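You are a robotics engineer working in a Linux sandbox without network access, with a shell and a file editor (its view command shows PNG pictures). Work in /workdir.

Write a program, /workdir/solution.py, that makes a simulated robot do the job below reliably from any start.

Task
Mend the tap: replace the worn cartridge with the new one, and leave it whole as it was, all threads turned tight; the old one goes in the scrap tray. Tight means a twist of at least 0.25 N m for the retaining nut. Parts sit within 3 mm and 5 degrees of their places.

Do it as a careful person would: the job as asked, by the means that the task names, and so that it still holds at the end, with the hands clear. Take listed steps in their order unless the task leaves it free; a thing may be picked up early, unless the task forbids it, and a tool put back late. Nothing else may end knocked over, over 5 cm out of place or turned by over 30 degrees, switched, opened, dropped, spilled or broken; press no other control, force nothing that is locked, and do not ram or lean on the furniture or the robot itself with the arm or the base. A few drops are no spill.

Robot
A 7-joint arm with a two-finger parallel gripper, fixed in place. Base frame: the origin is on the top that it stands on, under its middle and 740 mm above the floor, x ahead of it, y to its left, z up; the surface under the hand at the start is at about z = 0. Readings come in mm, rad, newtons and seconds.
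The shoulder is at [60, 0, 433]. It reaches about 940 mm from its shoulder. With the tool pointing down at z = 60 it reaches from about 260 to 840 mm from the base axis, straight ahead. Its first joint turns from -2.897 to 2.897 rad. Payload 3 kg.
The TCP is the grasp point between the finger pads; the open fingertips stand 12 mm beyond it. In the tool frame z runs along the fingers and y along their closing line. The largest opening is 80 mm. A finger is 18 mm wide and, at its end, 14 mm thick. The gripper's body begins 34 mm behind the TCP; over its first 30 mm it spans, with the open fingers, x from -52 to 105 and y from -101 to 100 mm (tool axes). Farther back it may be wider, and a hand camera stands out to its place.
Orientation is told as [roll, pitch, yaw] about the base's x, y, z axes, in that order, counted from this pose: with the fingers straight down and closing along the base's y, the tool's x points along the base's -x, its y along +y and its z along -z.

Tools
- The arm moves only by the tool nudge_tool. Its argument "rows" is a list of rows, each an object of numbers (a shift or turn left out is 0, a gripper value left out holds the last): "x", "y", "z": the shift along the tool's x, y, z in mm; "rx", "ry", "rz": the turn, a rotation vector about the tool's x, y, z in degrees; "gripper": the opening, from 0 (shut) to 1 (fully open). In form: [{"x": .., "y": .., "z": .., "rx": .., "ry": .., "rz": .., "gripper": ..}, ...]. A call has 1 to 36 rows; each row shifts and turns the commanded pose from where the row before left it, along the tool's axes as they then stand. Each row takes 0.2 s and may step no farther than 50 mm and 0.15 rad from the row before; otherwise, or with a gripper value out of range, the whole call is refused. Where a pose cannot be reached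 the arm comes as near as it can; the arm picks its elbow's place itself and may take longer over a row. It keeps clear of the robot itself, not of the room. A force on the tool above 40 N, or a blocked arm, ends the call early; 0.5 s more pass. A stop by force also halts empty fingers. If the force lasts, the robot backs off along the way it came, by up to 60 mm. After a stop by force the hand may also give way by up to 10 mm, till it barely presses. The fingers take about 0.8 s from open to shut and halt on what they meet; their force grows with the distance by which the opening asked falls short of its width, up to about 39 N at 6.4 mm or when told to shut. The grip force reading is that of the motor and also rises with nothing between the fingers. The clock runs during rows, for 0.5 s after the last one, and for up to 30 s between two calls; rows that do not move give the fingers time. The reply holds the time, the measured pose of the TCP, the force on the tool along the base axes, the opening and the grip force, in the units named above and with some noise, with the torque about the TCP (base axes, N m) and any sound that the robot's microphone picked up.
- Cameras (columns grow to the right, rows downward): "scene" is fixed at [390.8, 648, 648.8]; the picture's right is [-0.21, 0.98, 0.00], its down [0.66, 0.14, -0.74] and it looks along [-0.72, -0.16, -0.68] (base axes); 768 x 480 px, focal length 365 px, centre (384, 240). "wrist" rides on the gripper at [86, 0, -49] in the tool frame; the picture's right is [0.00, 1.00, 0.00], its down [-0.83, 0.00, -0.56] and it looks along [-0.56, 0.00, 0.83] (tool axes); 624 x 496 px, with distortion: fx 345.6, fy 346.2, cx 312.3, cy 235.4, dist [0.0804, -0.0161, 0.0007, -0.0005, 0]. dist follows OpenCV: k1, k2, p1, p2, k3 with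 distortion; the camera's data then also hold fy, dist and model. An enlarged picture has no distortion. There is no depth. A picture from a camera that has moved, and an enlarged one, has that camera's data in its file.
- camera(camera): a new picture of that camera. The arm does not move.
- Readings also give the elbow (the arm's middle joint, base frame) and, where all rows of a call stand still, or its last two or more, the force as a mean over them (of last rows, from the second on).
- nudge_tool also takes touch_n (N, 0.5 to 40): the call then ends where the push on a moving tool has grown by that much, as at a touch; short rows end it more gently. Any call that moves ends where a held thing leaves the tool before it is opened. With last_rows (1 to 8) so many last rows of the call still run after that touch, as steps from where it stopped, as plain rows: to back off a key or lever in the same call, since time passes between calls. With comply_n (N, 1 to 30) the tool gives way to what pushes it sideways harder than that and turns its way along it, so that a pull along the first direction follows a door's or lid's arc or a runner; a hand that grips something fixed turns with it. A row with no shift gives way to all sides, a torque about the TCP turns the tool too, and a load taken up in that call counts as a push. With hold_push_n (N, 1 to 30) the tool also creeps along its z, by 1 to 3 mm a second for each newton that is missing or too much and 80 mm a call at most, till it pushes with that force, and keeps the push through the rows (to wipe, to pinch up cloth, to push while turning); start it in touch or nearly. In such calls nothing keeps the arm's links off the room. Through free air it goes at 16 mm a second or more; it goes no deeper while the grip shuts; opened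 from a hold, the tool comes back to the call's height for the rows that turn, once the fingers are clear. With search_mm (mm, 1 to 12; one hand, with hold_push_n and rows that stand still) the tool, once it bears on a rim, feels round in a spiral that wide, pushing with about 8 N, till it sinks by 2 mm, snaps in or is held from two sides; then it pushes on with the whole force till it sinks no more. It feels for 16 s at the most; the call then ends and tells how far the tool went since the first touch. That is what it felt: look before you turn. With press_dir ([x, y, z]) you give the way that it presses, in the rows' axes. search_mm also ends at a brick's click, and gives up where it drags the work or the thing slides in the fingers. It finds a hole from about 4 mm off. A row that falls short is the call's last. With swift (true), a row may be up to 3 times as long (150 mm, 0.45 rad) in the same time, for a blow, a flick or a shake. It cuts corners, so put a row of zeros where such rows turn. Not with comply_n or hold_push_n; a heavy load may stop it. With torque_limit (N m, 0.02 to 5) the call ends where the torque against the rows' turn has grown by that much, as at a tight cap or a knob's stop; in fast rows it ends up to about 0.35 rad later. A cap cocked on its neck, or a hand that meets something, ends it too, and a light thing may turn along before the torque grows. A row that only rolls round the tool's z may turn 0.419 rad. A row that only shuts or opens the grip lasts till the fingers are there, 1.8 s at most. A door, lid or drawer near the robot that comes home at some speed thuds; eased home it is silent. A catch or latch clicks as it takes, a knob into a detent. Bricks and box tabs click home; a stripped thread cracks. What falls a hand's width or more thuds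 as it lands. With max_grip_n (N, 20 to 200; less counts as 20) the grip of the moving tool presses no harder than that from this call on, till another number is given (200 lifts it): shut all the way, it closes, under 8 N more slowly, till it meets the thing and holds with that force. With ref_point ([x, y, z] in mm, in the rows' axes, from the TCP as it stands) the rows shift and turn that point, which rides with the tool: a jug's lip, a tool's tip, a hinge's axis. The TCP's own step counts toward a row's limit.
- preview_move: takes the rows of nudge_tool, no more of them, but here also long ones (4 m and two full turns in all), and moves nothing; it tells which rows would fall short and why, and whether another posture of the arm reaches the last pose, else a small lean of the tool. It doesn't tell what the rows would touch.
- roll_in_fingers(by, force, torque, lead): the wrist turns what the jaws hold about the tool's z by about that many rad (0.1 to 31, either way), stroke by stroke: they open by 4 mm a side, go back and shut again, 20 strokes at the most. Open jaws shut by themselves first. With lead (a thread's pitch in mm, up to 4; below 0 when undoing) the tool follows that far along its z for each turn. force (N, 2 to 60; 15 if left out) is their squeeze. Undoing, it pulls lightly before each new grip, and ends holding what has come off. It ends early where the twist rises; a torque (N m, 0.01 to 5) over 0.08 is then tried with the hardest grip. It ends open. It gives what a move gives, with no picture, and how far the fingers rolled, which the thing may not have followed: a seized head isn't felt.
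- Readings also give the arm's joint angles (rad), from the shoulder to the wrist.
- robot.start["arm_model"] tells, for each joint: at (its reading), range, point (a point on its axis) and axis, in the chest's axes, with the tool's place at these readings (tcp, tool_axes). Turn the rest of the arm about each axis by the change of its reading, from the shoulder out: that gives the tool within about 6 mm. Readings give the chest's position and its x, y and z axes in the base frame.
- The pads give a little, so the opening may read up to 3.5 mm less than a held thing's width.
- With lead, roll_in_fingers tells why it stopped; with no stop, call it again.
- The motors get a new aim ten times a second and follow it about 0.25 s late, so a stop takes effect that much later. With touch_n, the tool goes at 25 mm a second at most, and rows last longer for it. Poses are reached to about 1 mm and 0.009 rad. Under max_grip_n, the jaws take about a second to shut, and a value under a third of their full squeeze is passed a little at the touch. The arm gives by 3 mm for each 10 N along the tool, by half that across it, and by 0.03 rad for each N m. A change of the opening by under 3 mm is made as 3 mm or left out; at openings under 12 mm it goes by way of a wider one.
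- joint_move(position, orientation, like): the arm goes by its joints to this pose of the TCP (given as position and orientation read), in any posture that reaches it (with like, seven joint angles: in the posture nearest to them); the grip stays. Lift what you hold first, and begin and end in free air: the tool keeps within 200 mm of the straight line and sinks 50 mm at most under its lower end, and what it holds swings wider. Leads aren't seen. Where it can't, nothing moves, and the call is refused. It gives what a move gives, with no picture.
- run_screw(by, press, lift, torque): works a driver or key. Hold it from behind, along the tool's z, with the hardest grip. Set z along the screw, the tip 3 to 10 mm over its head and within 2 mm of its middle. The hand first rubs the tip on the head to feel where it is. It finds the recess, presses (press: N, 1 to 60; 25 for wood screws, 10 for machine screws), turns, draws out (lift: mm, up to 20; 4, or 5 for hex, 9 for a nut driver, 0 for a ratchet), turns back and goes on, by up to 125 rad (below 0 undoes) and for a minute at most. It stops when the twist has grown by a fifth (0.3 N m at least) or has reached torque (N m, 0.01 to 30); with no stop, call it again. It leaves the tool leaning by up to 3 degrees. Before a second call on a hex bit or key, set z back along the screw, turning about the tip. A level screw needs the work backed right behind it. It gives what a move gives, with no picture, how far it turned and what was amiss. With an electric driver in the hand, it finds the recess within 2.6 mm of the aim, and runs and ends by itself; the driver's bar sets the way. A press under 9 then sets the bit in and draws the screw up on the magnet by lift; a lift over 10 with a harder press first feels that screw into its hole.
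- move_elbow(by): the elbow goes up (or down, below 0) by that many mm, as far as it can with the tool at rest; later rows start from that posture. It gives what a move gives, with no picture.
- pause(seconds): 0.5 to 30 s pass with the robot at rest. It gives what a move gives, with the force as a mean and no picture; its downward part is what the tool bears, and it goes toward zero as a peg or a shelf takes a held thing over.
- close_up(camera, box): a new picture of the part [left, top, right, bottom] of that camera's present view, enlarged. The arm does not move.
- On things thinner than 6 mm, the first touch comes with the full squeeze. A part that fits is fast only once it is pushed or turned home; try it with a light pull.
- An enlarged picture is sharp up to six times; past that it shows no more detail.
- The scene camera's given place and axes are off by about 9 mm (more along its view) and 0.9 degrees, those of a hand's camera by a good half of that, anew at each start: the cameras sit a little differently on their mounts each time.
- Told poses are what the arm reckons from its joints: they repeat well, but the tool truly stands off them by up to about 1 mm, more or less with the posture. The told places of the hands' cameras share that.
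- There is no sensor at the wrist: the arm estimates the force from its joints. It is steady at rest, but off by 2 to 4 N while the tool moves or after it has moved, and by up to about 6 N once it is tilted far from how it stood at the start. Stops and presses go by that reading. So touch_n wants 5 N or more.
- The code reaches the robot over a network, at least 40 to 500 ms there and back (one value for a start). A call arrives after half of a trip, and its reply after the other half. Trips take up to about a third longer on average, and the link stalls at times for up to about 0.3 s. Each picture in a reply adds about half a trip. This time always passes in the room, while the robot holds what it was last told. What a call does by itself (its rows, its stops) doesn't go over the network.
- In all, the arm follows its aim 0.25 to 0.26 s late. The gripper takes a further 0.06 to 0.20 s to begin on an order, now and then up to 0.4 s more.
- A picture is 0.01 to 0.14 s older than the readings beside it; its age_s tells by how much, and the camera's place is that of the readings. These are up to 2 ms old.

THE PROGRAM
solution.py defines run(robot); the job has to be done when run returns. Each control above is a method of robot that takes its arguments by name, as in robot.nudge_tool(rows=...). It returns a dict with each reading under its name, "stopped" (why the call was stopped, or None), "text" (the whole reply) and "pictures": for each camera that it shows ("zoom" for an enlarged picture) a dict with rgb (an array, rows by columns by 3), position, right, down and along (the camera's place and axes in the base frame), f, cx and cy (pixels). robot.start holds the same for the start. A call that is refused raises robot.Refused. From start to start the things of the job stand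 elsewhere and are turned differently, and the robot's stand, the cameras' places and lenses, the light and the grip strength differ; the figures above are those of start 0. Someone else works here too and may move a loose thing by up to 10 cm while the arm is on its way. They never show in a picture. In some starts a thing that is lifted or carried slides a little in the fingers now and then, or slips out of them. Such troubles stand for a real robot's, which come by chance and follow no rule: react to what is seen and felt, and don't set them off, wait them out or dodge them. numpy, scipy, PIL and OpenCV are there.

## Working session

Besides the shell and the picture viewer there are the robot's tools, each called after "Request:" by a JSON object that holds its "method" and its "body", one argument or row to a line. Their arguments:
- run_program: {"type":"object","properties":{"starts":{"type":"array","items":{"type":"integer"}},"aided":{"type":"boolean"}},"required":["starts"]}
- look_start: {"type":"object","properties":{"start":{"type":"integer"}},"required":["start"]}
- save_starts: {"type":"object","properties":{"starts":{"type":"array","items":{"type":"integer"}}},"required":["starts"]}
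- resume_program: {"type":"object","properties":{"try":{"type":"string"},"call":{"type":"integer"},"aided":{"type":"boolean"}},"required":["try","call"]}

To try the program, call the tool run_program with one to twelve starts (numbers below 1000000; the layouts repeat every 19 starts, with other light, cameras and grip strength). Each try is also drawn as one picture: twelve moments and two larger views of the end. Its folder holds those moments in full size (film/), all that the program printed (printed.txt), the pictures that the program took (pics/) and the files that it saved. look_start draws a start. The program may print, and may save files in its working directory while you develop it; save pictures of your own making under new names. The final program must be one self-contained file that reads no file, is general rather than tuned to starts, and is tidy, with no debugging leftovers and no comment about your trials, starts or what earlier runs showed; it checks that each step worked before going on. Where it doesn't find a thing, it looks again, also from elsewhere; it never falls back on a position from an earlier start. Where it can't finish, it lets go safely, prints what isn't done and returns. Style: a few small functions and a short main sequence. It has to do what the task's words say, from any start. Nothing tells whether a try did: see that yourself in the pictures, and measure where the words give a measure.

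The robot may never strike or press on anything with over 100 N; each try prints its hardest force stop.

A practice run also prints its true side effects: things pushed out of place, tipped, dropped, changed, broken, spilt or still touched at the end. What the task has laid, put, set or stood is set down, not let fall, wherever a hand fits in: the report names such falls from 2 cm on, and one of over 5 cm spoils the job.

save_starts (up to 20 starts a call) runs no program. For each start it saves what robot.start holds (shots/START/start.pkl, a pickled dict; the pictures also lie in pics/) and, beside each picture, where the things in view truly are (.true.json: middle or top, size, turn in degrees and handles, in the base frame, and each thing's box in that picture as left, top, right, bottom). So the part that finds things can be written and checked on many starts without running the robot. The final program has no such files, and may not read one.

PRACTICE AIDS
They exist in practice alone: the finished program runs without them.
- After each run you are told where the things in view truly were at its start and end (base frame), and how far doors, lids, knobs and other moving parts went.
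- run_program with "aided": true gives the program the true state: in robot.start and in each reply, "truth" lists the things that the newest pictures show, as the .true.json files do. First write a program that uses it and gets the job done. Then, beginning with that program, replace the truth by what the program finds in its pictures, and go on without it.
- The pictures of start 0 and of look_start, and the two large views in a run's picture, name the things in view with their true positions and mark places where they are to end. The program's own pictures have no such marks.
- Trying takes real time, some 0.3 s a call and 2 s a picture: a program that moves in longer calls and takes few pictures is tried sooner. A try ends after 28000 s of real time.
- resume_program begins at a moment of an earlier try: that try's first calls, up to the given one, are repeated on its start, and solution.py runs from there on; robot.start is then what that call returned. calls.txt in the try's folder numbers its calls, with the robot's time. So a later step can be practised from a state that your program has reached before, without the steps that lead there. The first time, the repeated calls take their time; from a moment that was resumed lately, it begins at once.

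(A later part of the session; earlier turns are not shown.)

View /workdir/tmp/a.png

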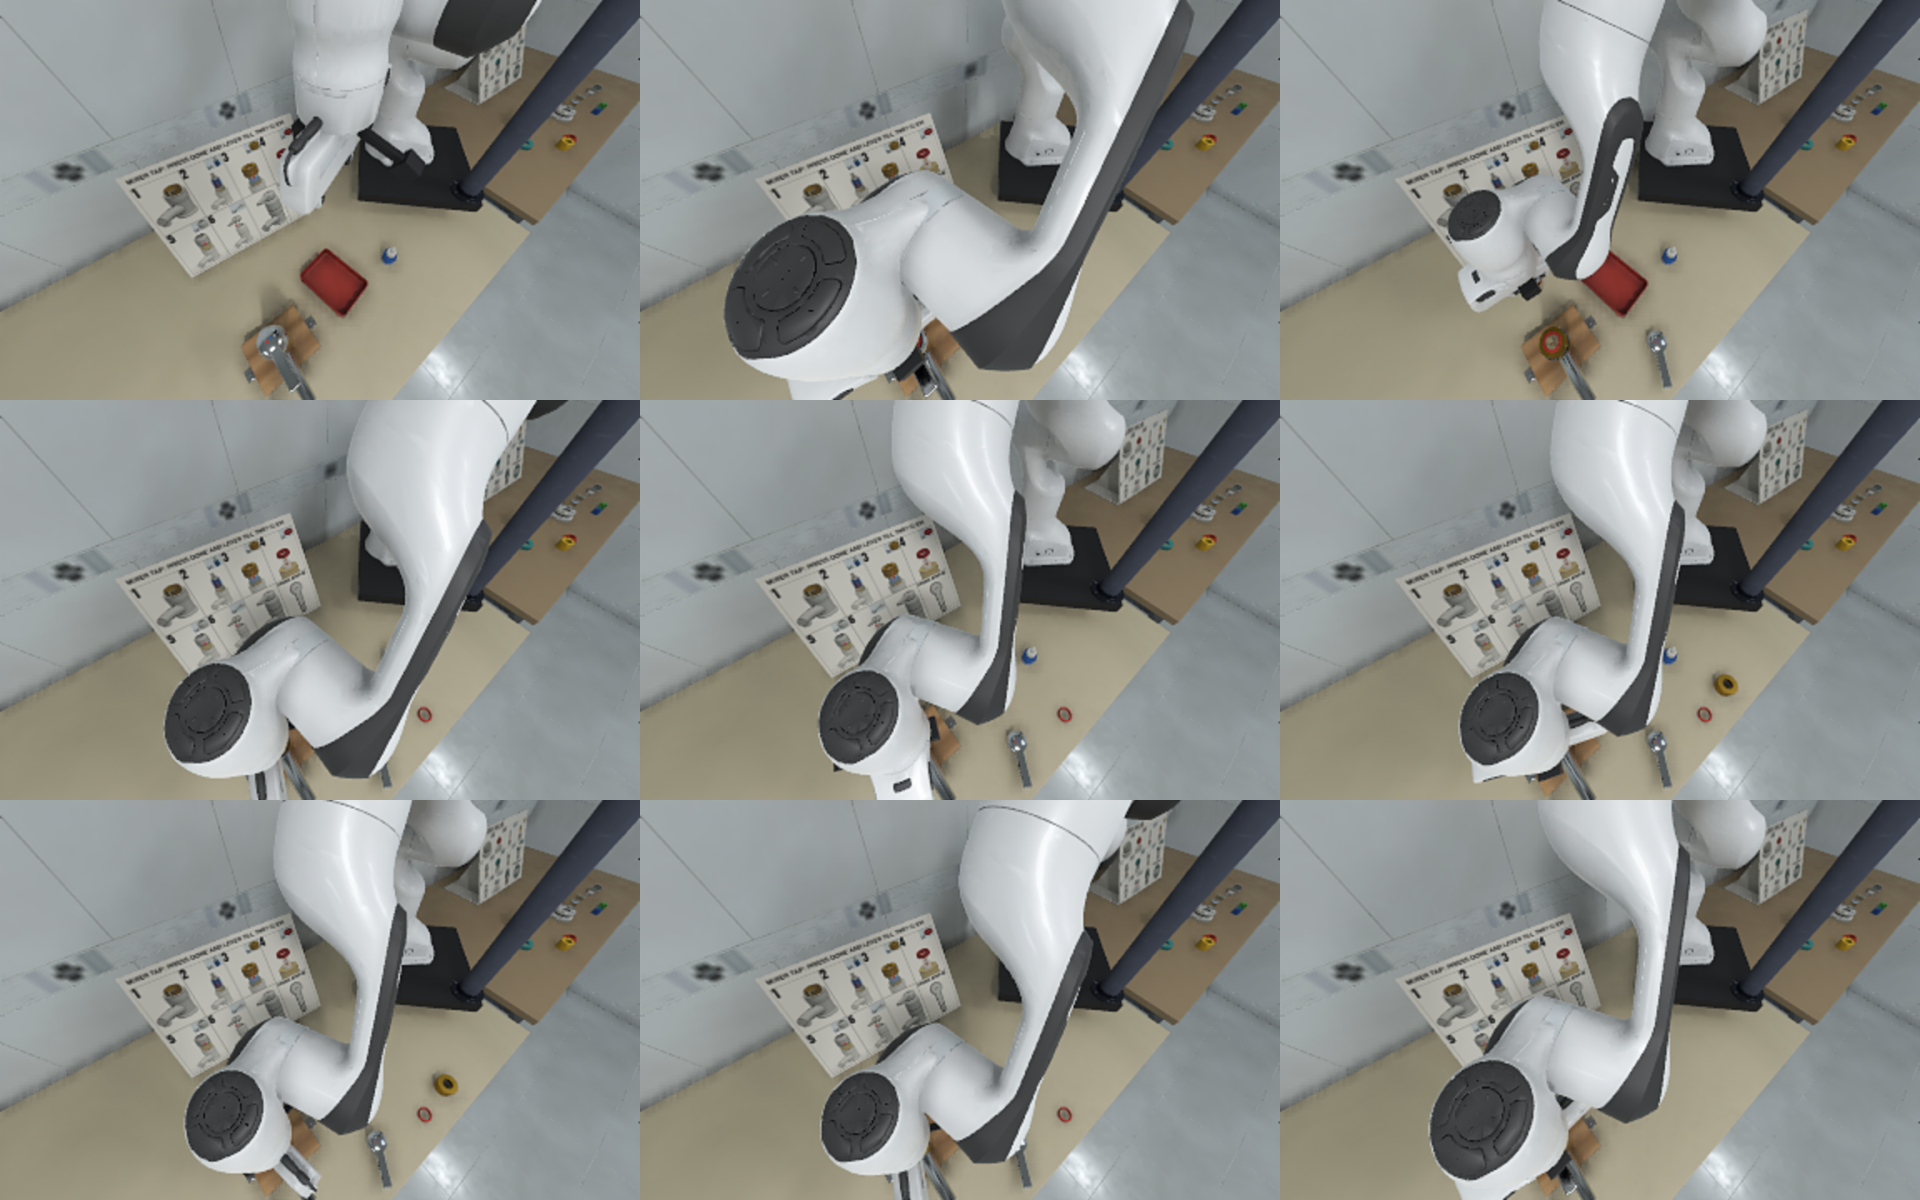

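```bash
cd /workdir; ls; wc -l src/*.py; cat build.sh; cat src/a_head.py src/b_vision.py
```

```text
__pycache__
build.sh
cal.py
dev.py
exp.py
exp2.py
exp26.py
final.py
lg
lib0.py
lib1.py
mont.py
montage.py
pics
runs
shots
show.py
solution.py
src
start0
t1.py
t10.py
t11.py
t12.py
t13.py
t14.py
t15.py
t16.py
t17.py
t2.py
t3.py
t4.py
t5.py
t6.py
t7.py
t8.py
t9.py
tb.py
tl.py
tmp
topview.py
tv.py
x1.py
  112 src/a_head.py
  162 src/b_vision.py
  169 src/c_hand.py
  182 src/d_bench.py
   64 src/debug.py
  360 src/e_job.py
 1049 total
#!/bin/sh
cat src/[a-e]_*.py > final.py
if [ "$1" = final ]; then cp final.py solution.py; else cat final.py src/debug.py > solution.py; fi
python3 -m py_compile solution.py && wc -l final.py
"""Mend the mixer tap: strip it, swap the cartridge and build it up again.

Lengths are in mm and angles in degrees. A pose is (x, y, z, yaw, lean_x, lean_y) in the
base frame. A part's frame lies in the middle of its foot, z up, x toward its rib or handle.
The hand's frame lies in the TCP, z up the fingers, x the way that its camera looks.
"""
from dataclasses import dataclass, replace
from itertools import product

import cv2
import numpy as np
from scipy import ndimage
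from scipy.optimize import least_squares
from scipy.spatial.transform import Rotation


@dataclass(eq=False)
class Part:
    name: str
    outline: tuple      # (radius, height) of its round body, from the foot up
    rims: tuple         # (radius, height) of the circles that show as edges
    grip: float         # height of the TCP over its foot when it is held
    entry: float        # height of its foot where it enters its close fit on the tap
    seat: float         # height of its foot when it is home
    proud: float = 0    # how far over that it rests until it is screwed or pressed down
    boxes: tuple = ()   # corners of its square pieces
    dots: tuple = ()    # middles of its printed dots

    @property
    def radius(self):
        return self.outline[0][0]

    @property
    def width(self):
        return 2 * self.radius

    @property
    def keyed(self):
        return bool(self.boxes or self.dots)

    @property
    def height(self):
        return max([self.outline[-1][1]] + [high[2] for _, high in self.boxes])


LEVER = Part("lever", ((22.2, 0), (22.2, 18.4), (21, 19.8), (13, 23.3), (0, 24.5)),
             ((22.15, .7), (22.2, 18.4), (21, 19.8)),
             grip=12.5, entry=163, seat=151, proud=1.5, dots=((0, -4, 25.1), (0, 4, 25.1)))
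DOME = Part("dome", ((28, 0), (28, 33), (25.8, 40.4), (20.5, 44.9)),
            ((28.1, 0), (27.9, 33), (25.8, 40.4), (20.5, 44.9), (17.7, 44.9)), grip=28.5, entry=136, seat=104, proud=1.5)
RING = Part("limiter ring", ((16.3, 0), (16.3, 8.4), (15.75, 9.1)), ((16.2, .3), (16.4, 8.4), (15.75, 9.1), (13.05, 9)),
            grip=13.3, entry=145, seat=136)
NUT = Part("retaining nut", ((24.9, 0), (24.9, 27.4), (24.3, 28.2)), ((24.8, .8), (24.3, 28.2), (12.9, 28.2)),
           grip=25.5, entry=122, seat=108, proud=6)
CARTRIDGE = dict(outline=((17.5, 0), (17.5, 39.5), (17.1, 40), (12.05, 40.01), (12.05, 53), (11.1, 54)),
                 rims=((17.4, .2), (17.5, 3.6), (17.45, 7.8), (17.1, 40), (12.1, 40), (12.05, 53), (11.1, 54)),
                 boxes=(((-4.45, -4.45, 54), (4.45, 4.45, 73.8)), ((17.5, -2.25, 1.2), (20.2, 2.25, 23.9))),
                 grip=40.3, entry=117, seat=92)
WORN, NEW = Part("worn cartridge", **CARTRIDGE), Part("new cartridge", **CARTRIDGE)


class Trouble(Exception):
    """A step did not work."""


# ---------------------------------------------------------------- geometry

def wrap(angle):
    return (angle + 180) % 360 - 180


def heading(angle):
    return np.stack([np.cos(np.radians(angle)), np.sin(np.radians(angle))], -1)


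def bearing(vector):
    return np.degrees(np.arctan2(vector[..., 1], vector[..., 0]))


def posed(place, yaw=0, lean=0):
    """The pose at a place that faces the way of yaw, with its top leaning that way by lean."""
    return np.r_[place, yaw, lean * heading(yaw + 90)]


def raised(pose, by):
    return pose + [0, 0, by, 0, 0, 0]


def frame(pose):
    """The 4 x 4 matrix of a pose, or of each pose in an array."""
    pose = np.asarray(pose, float)
    lean = Rotation.from_rotvec(pose[..., [4, 5, 5]] * [1, 1, 0], degrees=True)
    yaw = Rotation.from_rotvec(pose[..., [3, 3, 3]] * [0, 0, 1], degrees=True)
    matrix = np.zeros(pose.shape[:-1] + (4, 4))
    matrix[..., :3, :3], matrix[..., :3, 3], matrix[..., 3, 3] = (lean * yaw).as_matrix(), pose[..., :3], 1
    return matrix


def pose_of(matrix, near_yaw):
    """The pose of a 4 x 4 matrix, with its yaw counted within half a turn of near_yaw."""
    up = matrix[:3, 2]
    lean = np.array([-up[1], up[0], 0]) / np.sinc(np.arccos(np.clip(up[2], -1, 1)) / np.pi)
    yaw = bearing(Rotation.from_rotvec(-lean).apply(matrix[:3, 0]))
    return np.r_[matrix[:3, 3], near_yaw + wrap(yaw - near_yaw), np.degrees(lean[:2])]


def carry(matrix, points):
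    """Points of a frame, told in the axes that the frame is told in."""
    shift = matrix[..., None, :3, 3] if np.ndim(points) > 1 else matrix[:3, 3]
    return points @ np.swapaxes(matrix[..., :3, :3], -1, -2) + shift


# ---------------------------------------------------------------- pictures

class View:
    """A picture of the hand's camera, with the error of its mount (shift, turn) taken out."""

    def __init__(self, picture, mount):
        self.picture, self.rgb, self.f = picture, picture["rgb"].astype(np.float32), picture["f"]
        self.centre = np.array([picture["cx"], picture["cy"]])
        self.remount(mount)

    def remount(self, mount):
        told = np.array([self.picture[axis] for axis in ("right", "down", "along")], float)
        self.eye = np.array(self.picture["position"]) + mount[:3] @ told
        self.axes = Rotation.from_rotvec(mount[3:], degrees=True).as_matrix() @ told
        return self

    def project(self, points):
        seen = (points - self.eye) @ self.axes.T
        return self.centre + self.f * seen[..., :2] / np.maximum(seen[..., 2:], 1)

    def scale(self, point):
        """Pixels to the mm at a point."""
        return self.f / ((point - self.eye) @ self.axes[2])

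    def sample(self, image, points, outside=0):
        pixels = self.project(points).astype(np.float32)
        return cv2.remap(image, pixels, None, cv2.INTER_LINEAR, borderValue=(outside,) * 4)

    def edges(self, blur):
        """The products xx, xy and yy of the picture's slopes, summed over its colours."""
        smooth = cv2.GaussianBlur(np.log(self.rgb + 20), (0, 0), blur)
        x, y = (cv2.Sobel(smooth, -1, *order) * (blur / 8) for order in ((1, 0), (0, 1)))
        return np.dstack([(a * b).sum(2) for a, b in ((x, x), (x, y), (y, y))])

    def tints(self):
        """Red over green and green over blue, as logarithms: shade hardly changes them."""
        return -np.diff(np.log(cv2.GaussianBlur(self.rgb, (0, 0), 1) + 4), axis=2)


def level_grid(centre, half, step):
    span = np.arange(-half, half + step / 2, step)
    return np.stack(np.broadcast_arrays(centre[0] + span[:, None], centre[1] + span, centre[2]), -1)


def disc(outer, inner=-1):
    """A filter that takes the mean between two radii, given in cells."""
    distance = np.hypot(*np.mgrid[-int(outer):int(outer) + 1, -int(outer):int(outer) + 1])
    inside = (distance <= outer) & (distance > inner)
    return (inside / inside.sum()).astype(np.float32)


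def peaks(score, apart, least):
    """Cells of the local maxima above least, the best first."""
    cells = np.argwhere((score == ndimage.maximum_filter(score, apart)) & (score > least))
    return cells[np.argsort(-score[tuple(cells.T)])]


def dot_middle(colour, cell, step):
    """The middle of a dot to a fraction of a cell, from a circle fitted to its edge."""
    rays, radii = heading(np.arange(0, 360, 10)), np.arange(1.2, 3.3, .05)
    for _ in range(3):
        along = ndimage.map_coordinates(colour, (cell + rays[:, None] * radii[:, None] / step).T, order=1)
        fall = np.clip(-np.diff(along, axis=0), 0, None) ** 3 + 1e-9
        edge = (radii[1:] + radii[:-1]) / 2 @ fall / fall.sum(0)
        circle = least_squares(lambda c: rays @ c[:2] + c[2] - edge, [0, 0, 2.2], loss="soft_l1", f_scale=.05)
        cell = cell + circle.x[:2] / step
    return cell


def find_dots(view, centre, half):
    """The lever's red and blue dot on the level of centre, or None."""
    step = .2 if half < 40 else .4
    grid = level_grid(centre, half, step)
    red, green, blue = cv2.split(cv2.GaussianBlur(view.sample(view.rgb, grid), (0, 0), 1))
    colours, found = (red - (green + blue) / 2, blue - (red + green) / 2), []
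    for colour in colours:
        around = cv2.dilate(colour, np.uint8(disc(3.9 / step, 3.4 / step) > 0))
        score = cv2.filter2D(colour, -1, disc(1.8 / step)) - around
        found.append([(score[tuple(cell)], cell) for cell in peaks(score, int(3 / step), 10)[:20]])
    pairs = [(min(a, b), p, q) for (a, p), (b, q) in product(*found) if abs(np.hypot(*(p - q)) * step - 8) < 1.5]
    if not pairs:
        return None
    cells = max(pairs, key=lambda pair: pair[0])[1:]
    return np.array([grid[0, 0] + np.r_[dot_middle(colour, cell, step) * step, 0]
                     for colour, cell in zip(colours, cells)])


# ---------------------------------------------------------------- fitting a part's edges to a picture

def hidden(part, points, eye):
    """Which points of a part its own body hides from the eye (all in the part's frame)."""
    rays = eye - points
    steps = np.r_[np.arange(1, 10), np.arange(10, 70, 3)][:, None, None]
    on_ray = points + steps * rays / np.linalg.norm(rays, axis=1, keepdims=True)
    radii, heights = np.array(part.outline).T
    solid = np.hypot(on_ray[..., 0], on_ray[..., 1]) < np.interp(on_ray[..., 2], heights, radii, 0, 0) - .15
    for low, high in np.array(part.boxes):
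        solid |= ((on_ray > low + .15) & (on_ray < high - .15)).all(-1)
    return solid.any(0)


def strokes(part, eye):
    """Short lines (from, to) along the edges of a part that the eye can see, in the part's frame."""
    def circle(middle, radius):
        return middle + radius * np.pad(heading(np.linspace(0, 360, int(3 * radius) + 20)), ((0, 0), (0, 1)))

    lines = [circle([0, 0, z], radius) for radius, z in part.rims] + [circle(dot, 2.2) for dot in part.dots]
    for ((radius, low), (upper, high)), side in product(zip(part.outline, part.outline[1:]), (-1, 1)):
        if radius == upper and radius < np.hypot(*eye[:2]):
            x, y = radius * heading(bearing(eye) + side * np.degrees(np.arccos(radius / np.hypot(*eye[:2]))))
            lines.append(np.linspace([x, y, low], [x, y, high], int(high - low) // 2 + 1))
    for box in part.boxes:
        corners = np.array(list(product(*zip(*box))))
        lines += [np.linspace(a, b, 8)[1:-1] for a, b in product(corners, corners)
                  if (a != b).sum() == 1 and (a <= b).all()]
    pairs = np.concatenate([np.stack([line[:-1], line[1:]]) for line in lines], 1)
    return pairs[:, ~hidden(part, pairs.mean(0), eye)]


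def slopes(edges, pixels, ends):
    """The squared slope of a picture at some pixels, across and along the strokes with these ends."""
    xx, xy, yy = cv2.split(cv2.remap(edges, np.float32(pixels), None, cv2.INTER_LINEAR))
    x, y = heading(bearing(ends[1] - ends[0])).T
    along = np.maximum(xx * x * x + 2 * xy * x * y + yy * y * y, 0)
    return np.maximum(xx + yy - along, 0) + 1e-4, along + 1e-4


def agreement(view, edges, part, frames):
    """How well each of a part's strokes lies on an edge, for each of some frames that are turned alike."""
    lines = strokes(part, carry(np.linalg.inv(frames[0]), view.eye))
    across, along = slopes(edges, view.project(carry(frames, lines.mean(0))), view.project(carry(frames[0], lines)))
    return np.log(across / along)


def fit(view, part, guess, pivot, spread):
    """The frame that fits a part best, and how well. A guess is moved by about spread in the pivot's axes."""
    def placed(offsets):
        return pivot @ frame(offsets * np.array(spread)) @ np.linalg.inv(pivot) @ guess

    scale, chance = view.scale(guess[:3, 3]), np.random.default_rng(0)
    offset, cloud = np.zeros(6), np.eye(6) / 4
    for blur, count in zip(np.repeat([.9, .5, .3], 3), [2000] + [300] * 8):
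        offsets = np.vstack([offset, chance.multivariate_normal(offset, cloud, count)])
        scores = agreement(view, view.edges(max(1, blur * scale)), part, placed(offsets)).mean(1)
        best = offsets[np.argsort(.05 * (offsets ** 2).sum(1) - scores)[:25]]
        offset, cloud = best.mean(0), 2 * np.cov(best.T)
    edges, lines = view.edges(1.2), strokes(part, carry(np.linalg.inv(placed(offset)), view.eye))
    for reach in (.6, .45, .3, .3):
        misses = nearest_edges(edges, view.project(carry(placed(offset), lines)), max(2.5, reach * scale))
        offset = least_squares(lambda o: np.r_[misses(view.project(carry(placed(o), lines))) / scale / .15, o],
                               offset, loss="soft_l1").x
    return placed(offset), agreement(view, view.edges(max(1, .2 * scale)), part, placed(offset[None])).mean()


def nearest_edges(edges, ends, reach):
    """Find the edge beside each stroke; gives a function that tells how far strokes lie off them."""
    normal, steps = heading(bearing(ends[1] - ends[0]) + 90), np.linspace(-reach, reach, 21)[:, None]
    across, along = slopes(edges, ends.mean(0) + steps[..., None] * normal, ends)
    peak = (across / across.max(0)) ** 6
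    found = (ends.mean(0) * normal).sum(1) + (steps * peak).sum(0) / peak.sum(0)
    weight = np.clip(np.log(across.max(0) / along.max(0)) / 3, 0, 1) * (across.argmax(0) % 20 > 0)
    return lambda moved: ((moved.mean(0) * normal).sum(1) - found) * weight
```

```bash
cd /workdir; cat src/c_hand.py src/d_bench.py
```

```text
# ---------------------------------------------------------------- the arm

SHOULDER = np.array([60, 0])
HIGH = 235                      # TCP height at which anything held clears the tap
WRIST_RANGE = (-100, 190)       # the hand's yaw, counted from the arm's direction
TOOL_AXES = np.array([-1, 1, -1])
ROW_KEYS = ("x", "y", "z", "rx", "ry", "rz")
CAMERA_PLACE = np.array([-86, 0, 49])
CAMERA_AXES = np.array([[0, 1, 0], [.8261, 0, .5636], [.5636, 0, -.8261]])


def polar(pose):
    return np.r_[np.hypot(*(pose[:2] - SHOULDER)), bearing(pose[:2] - SHOULDER), pose[2:]]


def cartesian(pose):
    return np.r_[SHOULDER + pose[0] * heading(pose[1]), pose[2:]]


def wrist_turn(place, yaw):
    """How far a yaw of the hand at a place turns the wrist from the middle of its range."""
    return wrap(yaw - bearing(place[..., :2] - SHOULDER) - np.mean(WRIST_RANGE))


def wrist_strain(place, yaw):
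    """0 in the middle of the wrist's range, 1 at its ends."""
    return abs(wrist_turn(place, yaw)) / (np.ptp(WRIST_RANGE) / 2)


def within_range(pose):
    """The same pose, with its yaw counted from the middle of the wrist's range."""
    return np.r_[pose[:3], polar(pose)[1] + np.mean(WRIST_RANGE) + wrist_turn(pose, pose[3]), pose[4:]]


class Hand:
    """The arm, its gripper and its camera.

    pose and frame tell where the hand is, aim where it has been sent to, and load how wide
    the thing is that it holds. The pictures tell its place more truly than the readings do,
    so the readings are corrected by the offsets that the last pictures showed.
    """

    def __init__(self, robot):
        self.robot, self.mount, self.offsets = robot, np.zeros(6), [np.zeros(3)]
        self.load, self.heard = None, ""
        self.read(robot.start)
        self.first, self.aim = self.take(robot.start["pictures"]["wrist"]), self.pose

    def read(self, reply):
        self.joints, self.gap, self.twist = reply["joint angles"], reply["finger_gap"], reply["torque"][2]
        self.told = np.array(reply["position"])
        self.heard += str(reply.get("heard", ""))
        self.stand(Rotation.from_euler("xyz", reply["orientation"]).as_matrix(),
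                   self.told + np.mean(self.offsets[-3:], 0))

    def stand(self, axes, place):
        self.frame = np.vstack([np.c_[axes, place], [0, 0, 0, 1]])
        self.pose = pose_of(self.frame, np.degrees(self.joints[0] + self.joints[2] - self.joints[6]))

    def take(self, picture):
        """Learn the hand's place from a picture; gives its view and the hand's frame."""
        axes = np.array([picture[axis] for axis in ("right", "down", "along")]).T @ CAMERA_AXES
        self.stand(axes, picture["position"] - axes @ CAMERA_PLACE)
        self.offsets.append(self.pose[:3] - self.told)
        return View(picture, self.mount), self.frame

    def look(self, point=None, half=0):
        """The camera's whole view, or an enlarged one of half mm to each side of a point."""
        view, then = self.first
        size = np.array(view.rgb.shape[1::-1])
        middle = reach = size / 2
        if point is not None:
            point = carry(then @ np.linalg.inv(self.frame), point)
            reach = np.clip(size * half * view.scale(point) / size[1], size / 20, size / 2)
            middle = np.clip(view.remount(self.mount).project(point), reach, size - reach)
        box = np.r_[middle - reach, middle + reach].round().astype(int).tolist()
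        return self.take(self.robot.close_up(camera="wrist", box=box)["pictures"]["zoom"])[0]

    def command(self, control, goal, **arguments):
        """Call a control that is to end at goal; tells why it was stopped, if it was."""
        try:
            reply = control(**arguments)
        except self.robot.Refused as refusal:
            raise Trouble(f"a move was refused: {refusal}")
        self.read(reply)
        astray = reply["stopped"] or np.linalg.norm(self.pose - goal) > 5
        self.aim = self.pose.copy() if astray else goal + (self.pose - goal) / 3
        if self.load and (self.gap < self.load - 4 or "left the tool" in str(reply["stopped"])):
            raise Trouble("a part slipped out of the fingers")
        return reply["stopped"]

    def follow(self, path, **options):
        frames, rows = frame(path), []
        for step in np.linalg.inv(frames[:-1]) @ frames[1:]:
            turn = Rotation.from_matrix(step[:3, :3]).as_rotvec(degrees=True)
            rows.append(dict(zip(ROW_KEYS, np.r_[step[:3, 3] * TOOL_AXES, turn * TOOL_AXES].tolist())))
        for first in range(0, len(rows), 36):
            goal = np.array(path[min(first + 36, len(rows))])
            stopped = self.command(self.robot.nudge_tool, goal, rows=rows[first:first + 36], **options)
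            if stopped:
                return stopped
        return None

    def steps_to(self, goal, step, turn=7.5):
        way = goal - self.aim
        return int(max(np.linalg.norm(way[:3]) / step, np.linalg.norm(way[3:]) / turn)) + 2

    def line(self, goal, step=35, **options):
        return self.follow(np.linspace(self.aim, goal, self.steps_to(goal, step)), **options)

    def rise(self, by, step=35, **options):
        return self.line(raised(self.aim, by), step, **options)

    def clear(self):
        """Go straight up to where the hand is clear of the work."""
        if self.aim[2] < HIGH - 5 and self.rise(HIGH - self.aim[2], 25):
            raise Trouble("the hand was stopped on its way up")

    def reach(self, goal, step=35):
        """Go to a pose in free air."""
        for _ in range(3):
            if self.line(goal, step):
                break
            if np.linalg.norm(self.pose - goal) < 2.5:
                return
        raise Trouble("the arm did not get to a place")

    def swing(self, goal):
        arc = np.linspace(polar(self.aim), polar(goal), self.steps_to(goal, 33))
        if self.follow([cartesian(pose) for pose in arc]):
            raise Trouble("the arm was stopped on its way")
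        if np.linalg.norm(self.pose - goal) > 3:
            self.reach(goal)

    def travel(self, goal):
        """Rise, swing round the shoulder over everything, and end over the goal."""
        self.clear()
        if abs(self.joints[2]) > 1.3:
            self.unwind()
        elif abs(self.joints[2]) > .5:
            self.command(self.robot.move_elbow, self.aim, by=150)
        self.swing(within_range(raised(goal, max(HIGH - goal[2], 0))))

    def unwind(self):
        """Turn a twisted upper arm back, at a place where it stands upright."""
        direction = polar(self.pose)[1]
        goal = cartesian(posed([480, direction, 300], direction + 45))
        self.swing(goal)
        like = [np.radians(direction), 0, 0, self.joints[3], 0, self.joints[5], np.radians(-45)]
        self.command(self.robot.joint_move, goal, position=goal[:3].tolist(), like=np.array(like).tolist(),
                     orientation=[0, 0, float(np.radians(wrap(goal[3])))])

    def roll(self, angle, step=22, **options):
        """Turn about the upright fingers; a positive angle is counter-clockwise seen from above."""
        count = min(int(abs(angle) / step) + 1, 36)
        goal, rows = self.aim + [0, 0, 0, angle, 0, 0], [{"rz": float(-angle / count)}] * count
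        return self.command(self.robot.nudge_tool, goal, rows=rows, **options)

    def fingers(self, gap):
        self.load = None
        self.command(self.robot.nudge_tool, self.aim, rows=[{"gripper": float(min(gap / 80, 1))}, {"x": 0}])

    def shut(self, part):
        self.fingers(0)
        if abs(self.gap + 1 - part.width) > 3:
            raise Trouble(f"the fingers missed the {part.name}")
        self.load = self.gap


# ---------------------------------------------------------------- finding the things on the table

CELL = 5
FLOOR_PLAN = level_grid([100, 0, 0], 900, CELL)
WITHIN_REACH = abs(np.linalg.norm(FLOOR_PLAN[..., :2] - SHOULDER, axis=-1) - 550) < 330
DOT_HEIGHT = LEVER.seat + LEVER.dots[0][2]
TRAY_FLOOR, TRAY_RIM = 4, 28
MOUNT_VIEWS = ((45, 0, 0, 290), (45, 70, 0, 250), (-45, 0, 60, 300), (-45, 0, 0, 230), (0, 0, 0, 205),
               (90, 0, 0, 230), (135, 0, -60, 300), (135, 50, 0, 225), (170, 0, 0, 205))  # turn, ahead, left, z
HAND_SLICES = ((-105, 52, 101, 34), (-60, 60, 101, 100), (-95, 95, 95, 190))    # back, front, side, up


def seen_from_above(view, image, z):
    """An image of a view laid on the floor plan at a height; NaN where the view does not reach."""
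    return view.sample(image, FLOOR_PLAN + [0, 0, z], outside=np.nan)


def look_round(hand, direction):
    """Views to all four sides from high over the table."""
    for turn in (-90, 0, 90, 180):
        hand.travel(cartesian(posed([430, direction, 375], direction + turn)))
        yield hand.look()


def wood_blocks(view):
    """Places that are browner than the table around them, as the tap's block is."""
    red, yellow = cv2.split(seen_from_above(view, view.tints(), 30))
    seen = np.float32(np.isfinite(red) & (red < .55))
    brown = np.nan_to_num(np.clip(np.minimum(red + .08, yellow), .1, .45)) * seen

    def mean(*radii):
        weights = disc(*np.divide(radii, CELL))
        share = cv2.filter2D(seen, -1, weights)
        return np.where(share > .3, cv2.filter2D(brown, -1, weights) / np.maximum(share, .3), np.nan)

    score = np.nan_to_num(mean(60) - mean(130, 90)) * WITHIN_REACH
    return [FLOOR_PLAN[tuple(cell)] for cell in peaks(score, 25, .04)[:3]]


def search_tap(hand):
    """Look round until a wooden block with the lever's dots over it shows; gives their middle."""
    for direction in polar(hand.pose)[1] * np.array([1, .6, .2]) + [0, 15, -15]:
        for view in look_round(hand, np.clip(direction, -120, 110)):
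            for place in wood_blocks(view):
                top = place + [0, 0, DOT_HEIGHT]
                dots = find_dots(hand.look(top, 105), top, 100)
                if dots is not None and find_dots(hand.look(dots[0], 40), dots[0], 15) is not None:
                    return dots.mean(0)
    raise Trouble("the tap was not found")


def calibrate(hand, top):
    """Look at the dots from all round to fit the camera's mount; gives the tap's axis and its spout's way."""
    sightings, direction = [], polar(top)[1]
    for number, (turn, ahead, left, z) in enumerate(MOUNT_VIEWS):
        pose = posed(carry(frame(posed([*top[:2], 0], direction + turn)), [ahead, left, z]), direction + turn)
        hand.swing(pose)
        view = hand.look(top, 40)
        dots = find_dots(view, top, 28)
        if dots is not None:
            sightings.append((view, view.project(dots)))
            top, spout = dots.mean(0), bearing(dots[1] - dots[0]) - 90
        if len(sightings) < .6 * number:
            raise Trouble("the lever could not be measured")

    def misses(guess):
        dots = carry(frame(posed([*guess[6:8], LEVER.seat], guess[8])), np.array(LEVER.dots))
        return np.ravel([(view.remount(guess[:6]).project(dots) - seen) / view.scale(top) for view, seen in sightings])

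    best = least_squares(misses, np.r_[np.zeros(6), top[:2], spout], loss="soft_l1", f_scale=.3)
    if np.median(abs(best.fun)) > .5:
        raise Trouble("the views of the lever do not agree")
    hand.mount = best.x[:6]
    return posed([*best.x[6:8], 0], best.x[8])


class Bench:
    """What is known of the table: the tap, the tray, where it is bare and the places of the loose parts."""

    def __init__(self, hand):
        self.hand, self.tap = hand, calibrate(hand, search_tap(hand))
        self.views, self.bare = [], np.zeros(FLOOR_PLAN.shape[:2], bool)
        for aside in (0, 20, -20):
            self.survey(polar(self.tap)[1] + aside)
            trays, cartridges = self.patches(self.views, "red"), self.patches(self.views, "blue")
            if trays and cartridges:
                self.tray, self.places = trays[0], {NEW: posed([*cartridges[0], 0])}
                return
        raise Trouble("the scrap tray or the new cartridge was not found")

    def survey(self, direction):
        self.views += look_round(self.hand, direction)
        around = abs(np.linalg.norm(FLOOR_PLAN - self.tap[:3], axis=-1) - 150) < 40
        self.tint = np.nanmedian([seen_from_above(v, v.tints(), 0)[around] for v in self.views], axis=(0, 1))
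        for view in self.views:
            bare = np.float32(np.linalg.norm(view.tints() - self.tint, axis=2) < .08)
            self.bare |= ndimage.binary_opening(seen_from_above(view, bare, 0) > .9, iterations=2)

    def patches(self, views, colour):
        """Places of the tray's red or the new cartridge's blue with bare table about them, the strongest first."""
        size, z = (35, 14) if colour == "red" else (12, 22)
        layers = []
        for view in views:
            red, yellow = cv2.split(view.tints() - self.tint)
            shown = red > .5 if colour == "red" else (red < -.3) & (yellow < -.4)
            layers.append(ndimage.gaussian_filter(np.nan_to_num(seen_from_above(view, np.float32(shown), z)), size / CELL))
        near_table = ndimage.distance_transform_edt(~self.bare) * CELL < 40 + size
        score = np.max(layers, 0) * near_table * WITHIN_REACH
        return [FLOOR_PLAN[tuple(cell)][:2] for cell in peaks(score, 15, .3)]

    def follow_cartridge(self, view):
        """Note where a view shows the new cartridge, if it is on the table."""
        found = self.patches([view], "blue") if NEW in self.places else []
        found = [place for place in found if np.linalg.norm(place - view.eye[:2]) < 300]
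        if found:
            self.places[NEW][:2] = min(found, key=lambda place: np.linalg.norm(place - self.places[NEW][:2]))

    def ground(self, place):
        return TRAY_FLOOR * (np.linalg.norm(place[:2] - self.tray) < 66)

    def obstacles(self, but):
        """Upright columns (x, y, radius, top) that the hand has to keep clear of."""
        ahead = (FLOOR_PLAN[..., :2] - self.tap[:2]) @ heading(self.tap[3]) > 120
        on_stand = (abs(FLOOR_PLAN[..., :2] - [-27, 47]) < 180).all(-1)
        tall = ndimage.binary_opening(~self.bare, disc(85 / CELL) > 0, border_value=1)
        tall = ndimage.binary_dilation(tall, iterations=25 // CELL, mask=~self.bare) & ~ahead | on_stand
        outline = tall & ~ndimage.binary_erosion(tall, border_value=1)
        columns = [(x, y, 5, 300) for x, y, _ in FLOOR_PLAN[outline][::3]]
        columns += [(*self.tap[:2], 30, 185), (*self.tap[:2], 80, 36), (*self.tray, 85, TRAY_RIM)]
        columns += [(*self.tap[:2] + far * heading(self.tap[3]), 16, 185) for far in range(40, 141, 20)]
        for part, pose in self.places.items():
            if part is not but:
                columns.append((*pose[:2], part.radius + 3, pose[2] + part.height))
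                if part is LEVER:
                    columns += [(*pose[:2] + far * heading(pose[3]), 12, 32) for far in (35, 55, 75)]
        return np.array(columns)

    def clearance(self, part, places, yaws, lean=0):
        """The room (mm) that the hand has when it holds a part on the ground, for each place and yaw."""
        columns, sine, cosine = self.obstacles(but=part), *heading(90 - lean)
        away = columns[:, :2] - places[:, None, :2]
        ahead, left = (np.einsum("pck,pk->pc", away, heading(yaws + turn)) for turn in (0, 90))
        boxes = [(-part.radius, part.radius, part.radius + 32, -part.grip)] + [(0, 85, 12, -part.grip)] * (part is LEVER)
        boxes += [(back * cosine + up * sine, front * cosine + up * sine, side, up * cosine - max(front * sine, back * sine))
                  for back, front, side, up in HAND_SLICES]
        room = np.inf
        for back, front, side, bottom in boxes:
            beside = np.hypot(ahead - np.clip(ahead, back, front), left - np.clip(left, -side, side)) - columns[:, 2]
            room = np.minimum(room, np.maximum(beside, 2 * (part.grip + bottom - columns[:, 3])))
        inside = (columns[:, 3] == TRAY_RIM) & (np.linalg.norm(away, axis=2) < 66)
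        return np.where(inside, np.inf, room).min(1)

    def best_yaw(self, part, place, liking=lambda yaws: 0):
        """The hand's yaw that leaves most room round a part at a place."""
        yaws = np.arange(0, 360, 5.)
        room = self.clearance(part, np.tile(place[:2], (len(yaws), 1)), yaws)
        strain = wrist_strain(place, yaws)
        return yaws[np.argmax(np.minimum(room, 25) - 5 * strain - 200 * (strain > 1) + liking(yaws))]

    def free_spot(self, part, lean):
        """A place and a yaw at which a leaning hand can stand a part: on bare table, with room, near the tap."""
        turns, farthest = (range(-45, 136, 30), 700) if lean < 30 else (range(-45, 76, 15), 530)
        border = (ndimage.distance_transform_edt(self.bare) * CELL)[::3, ::3]
        cells = FLOOR_PLAN[::3, ::3, :2]
        radius, far, tray = (np.linalg.norm(cells - centre[:2], axis=-1) for centre in (SHOULDER, self.tap, self.tray))
        usable = (border > part.radius + 12) & (radius > 330) & (radius < farthest) & (far < 450) & (tray > 100)
        if not usable.any():
            raise Trouble("there is no room on the table")
        places = np.repeat(cells[usable], len(turns), 0)
        yaws = bearing(places - SHOULDER) + np.tile(turns, usable.sum())
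        score = np.repeat(.2 * np.minimum(border, 70)[usable] - .04 * far[usable], len(turns))
        score += np.minimum(self.clearance(part, places, yaws, lean), 35) - 3 * wrist_strain(places, yaws)
        if NEW in self.places:
            score += .3 * np.minimum(np.linalg.norm(places - self.places[NEW][:2], axis=1), 130)
        best = np.argmax(score)
        return np.r_[places[best], 0], yaws[best]

    def shun(self, place):
        """Stand nothing at a place any more."""
        self.bare &= np.linalg.norm(FLOOR_PLAN[..., :2] - place[:2], axis=-1) > 40
```

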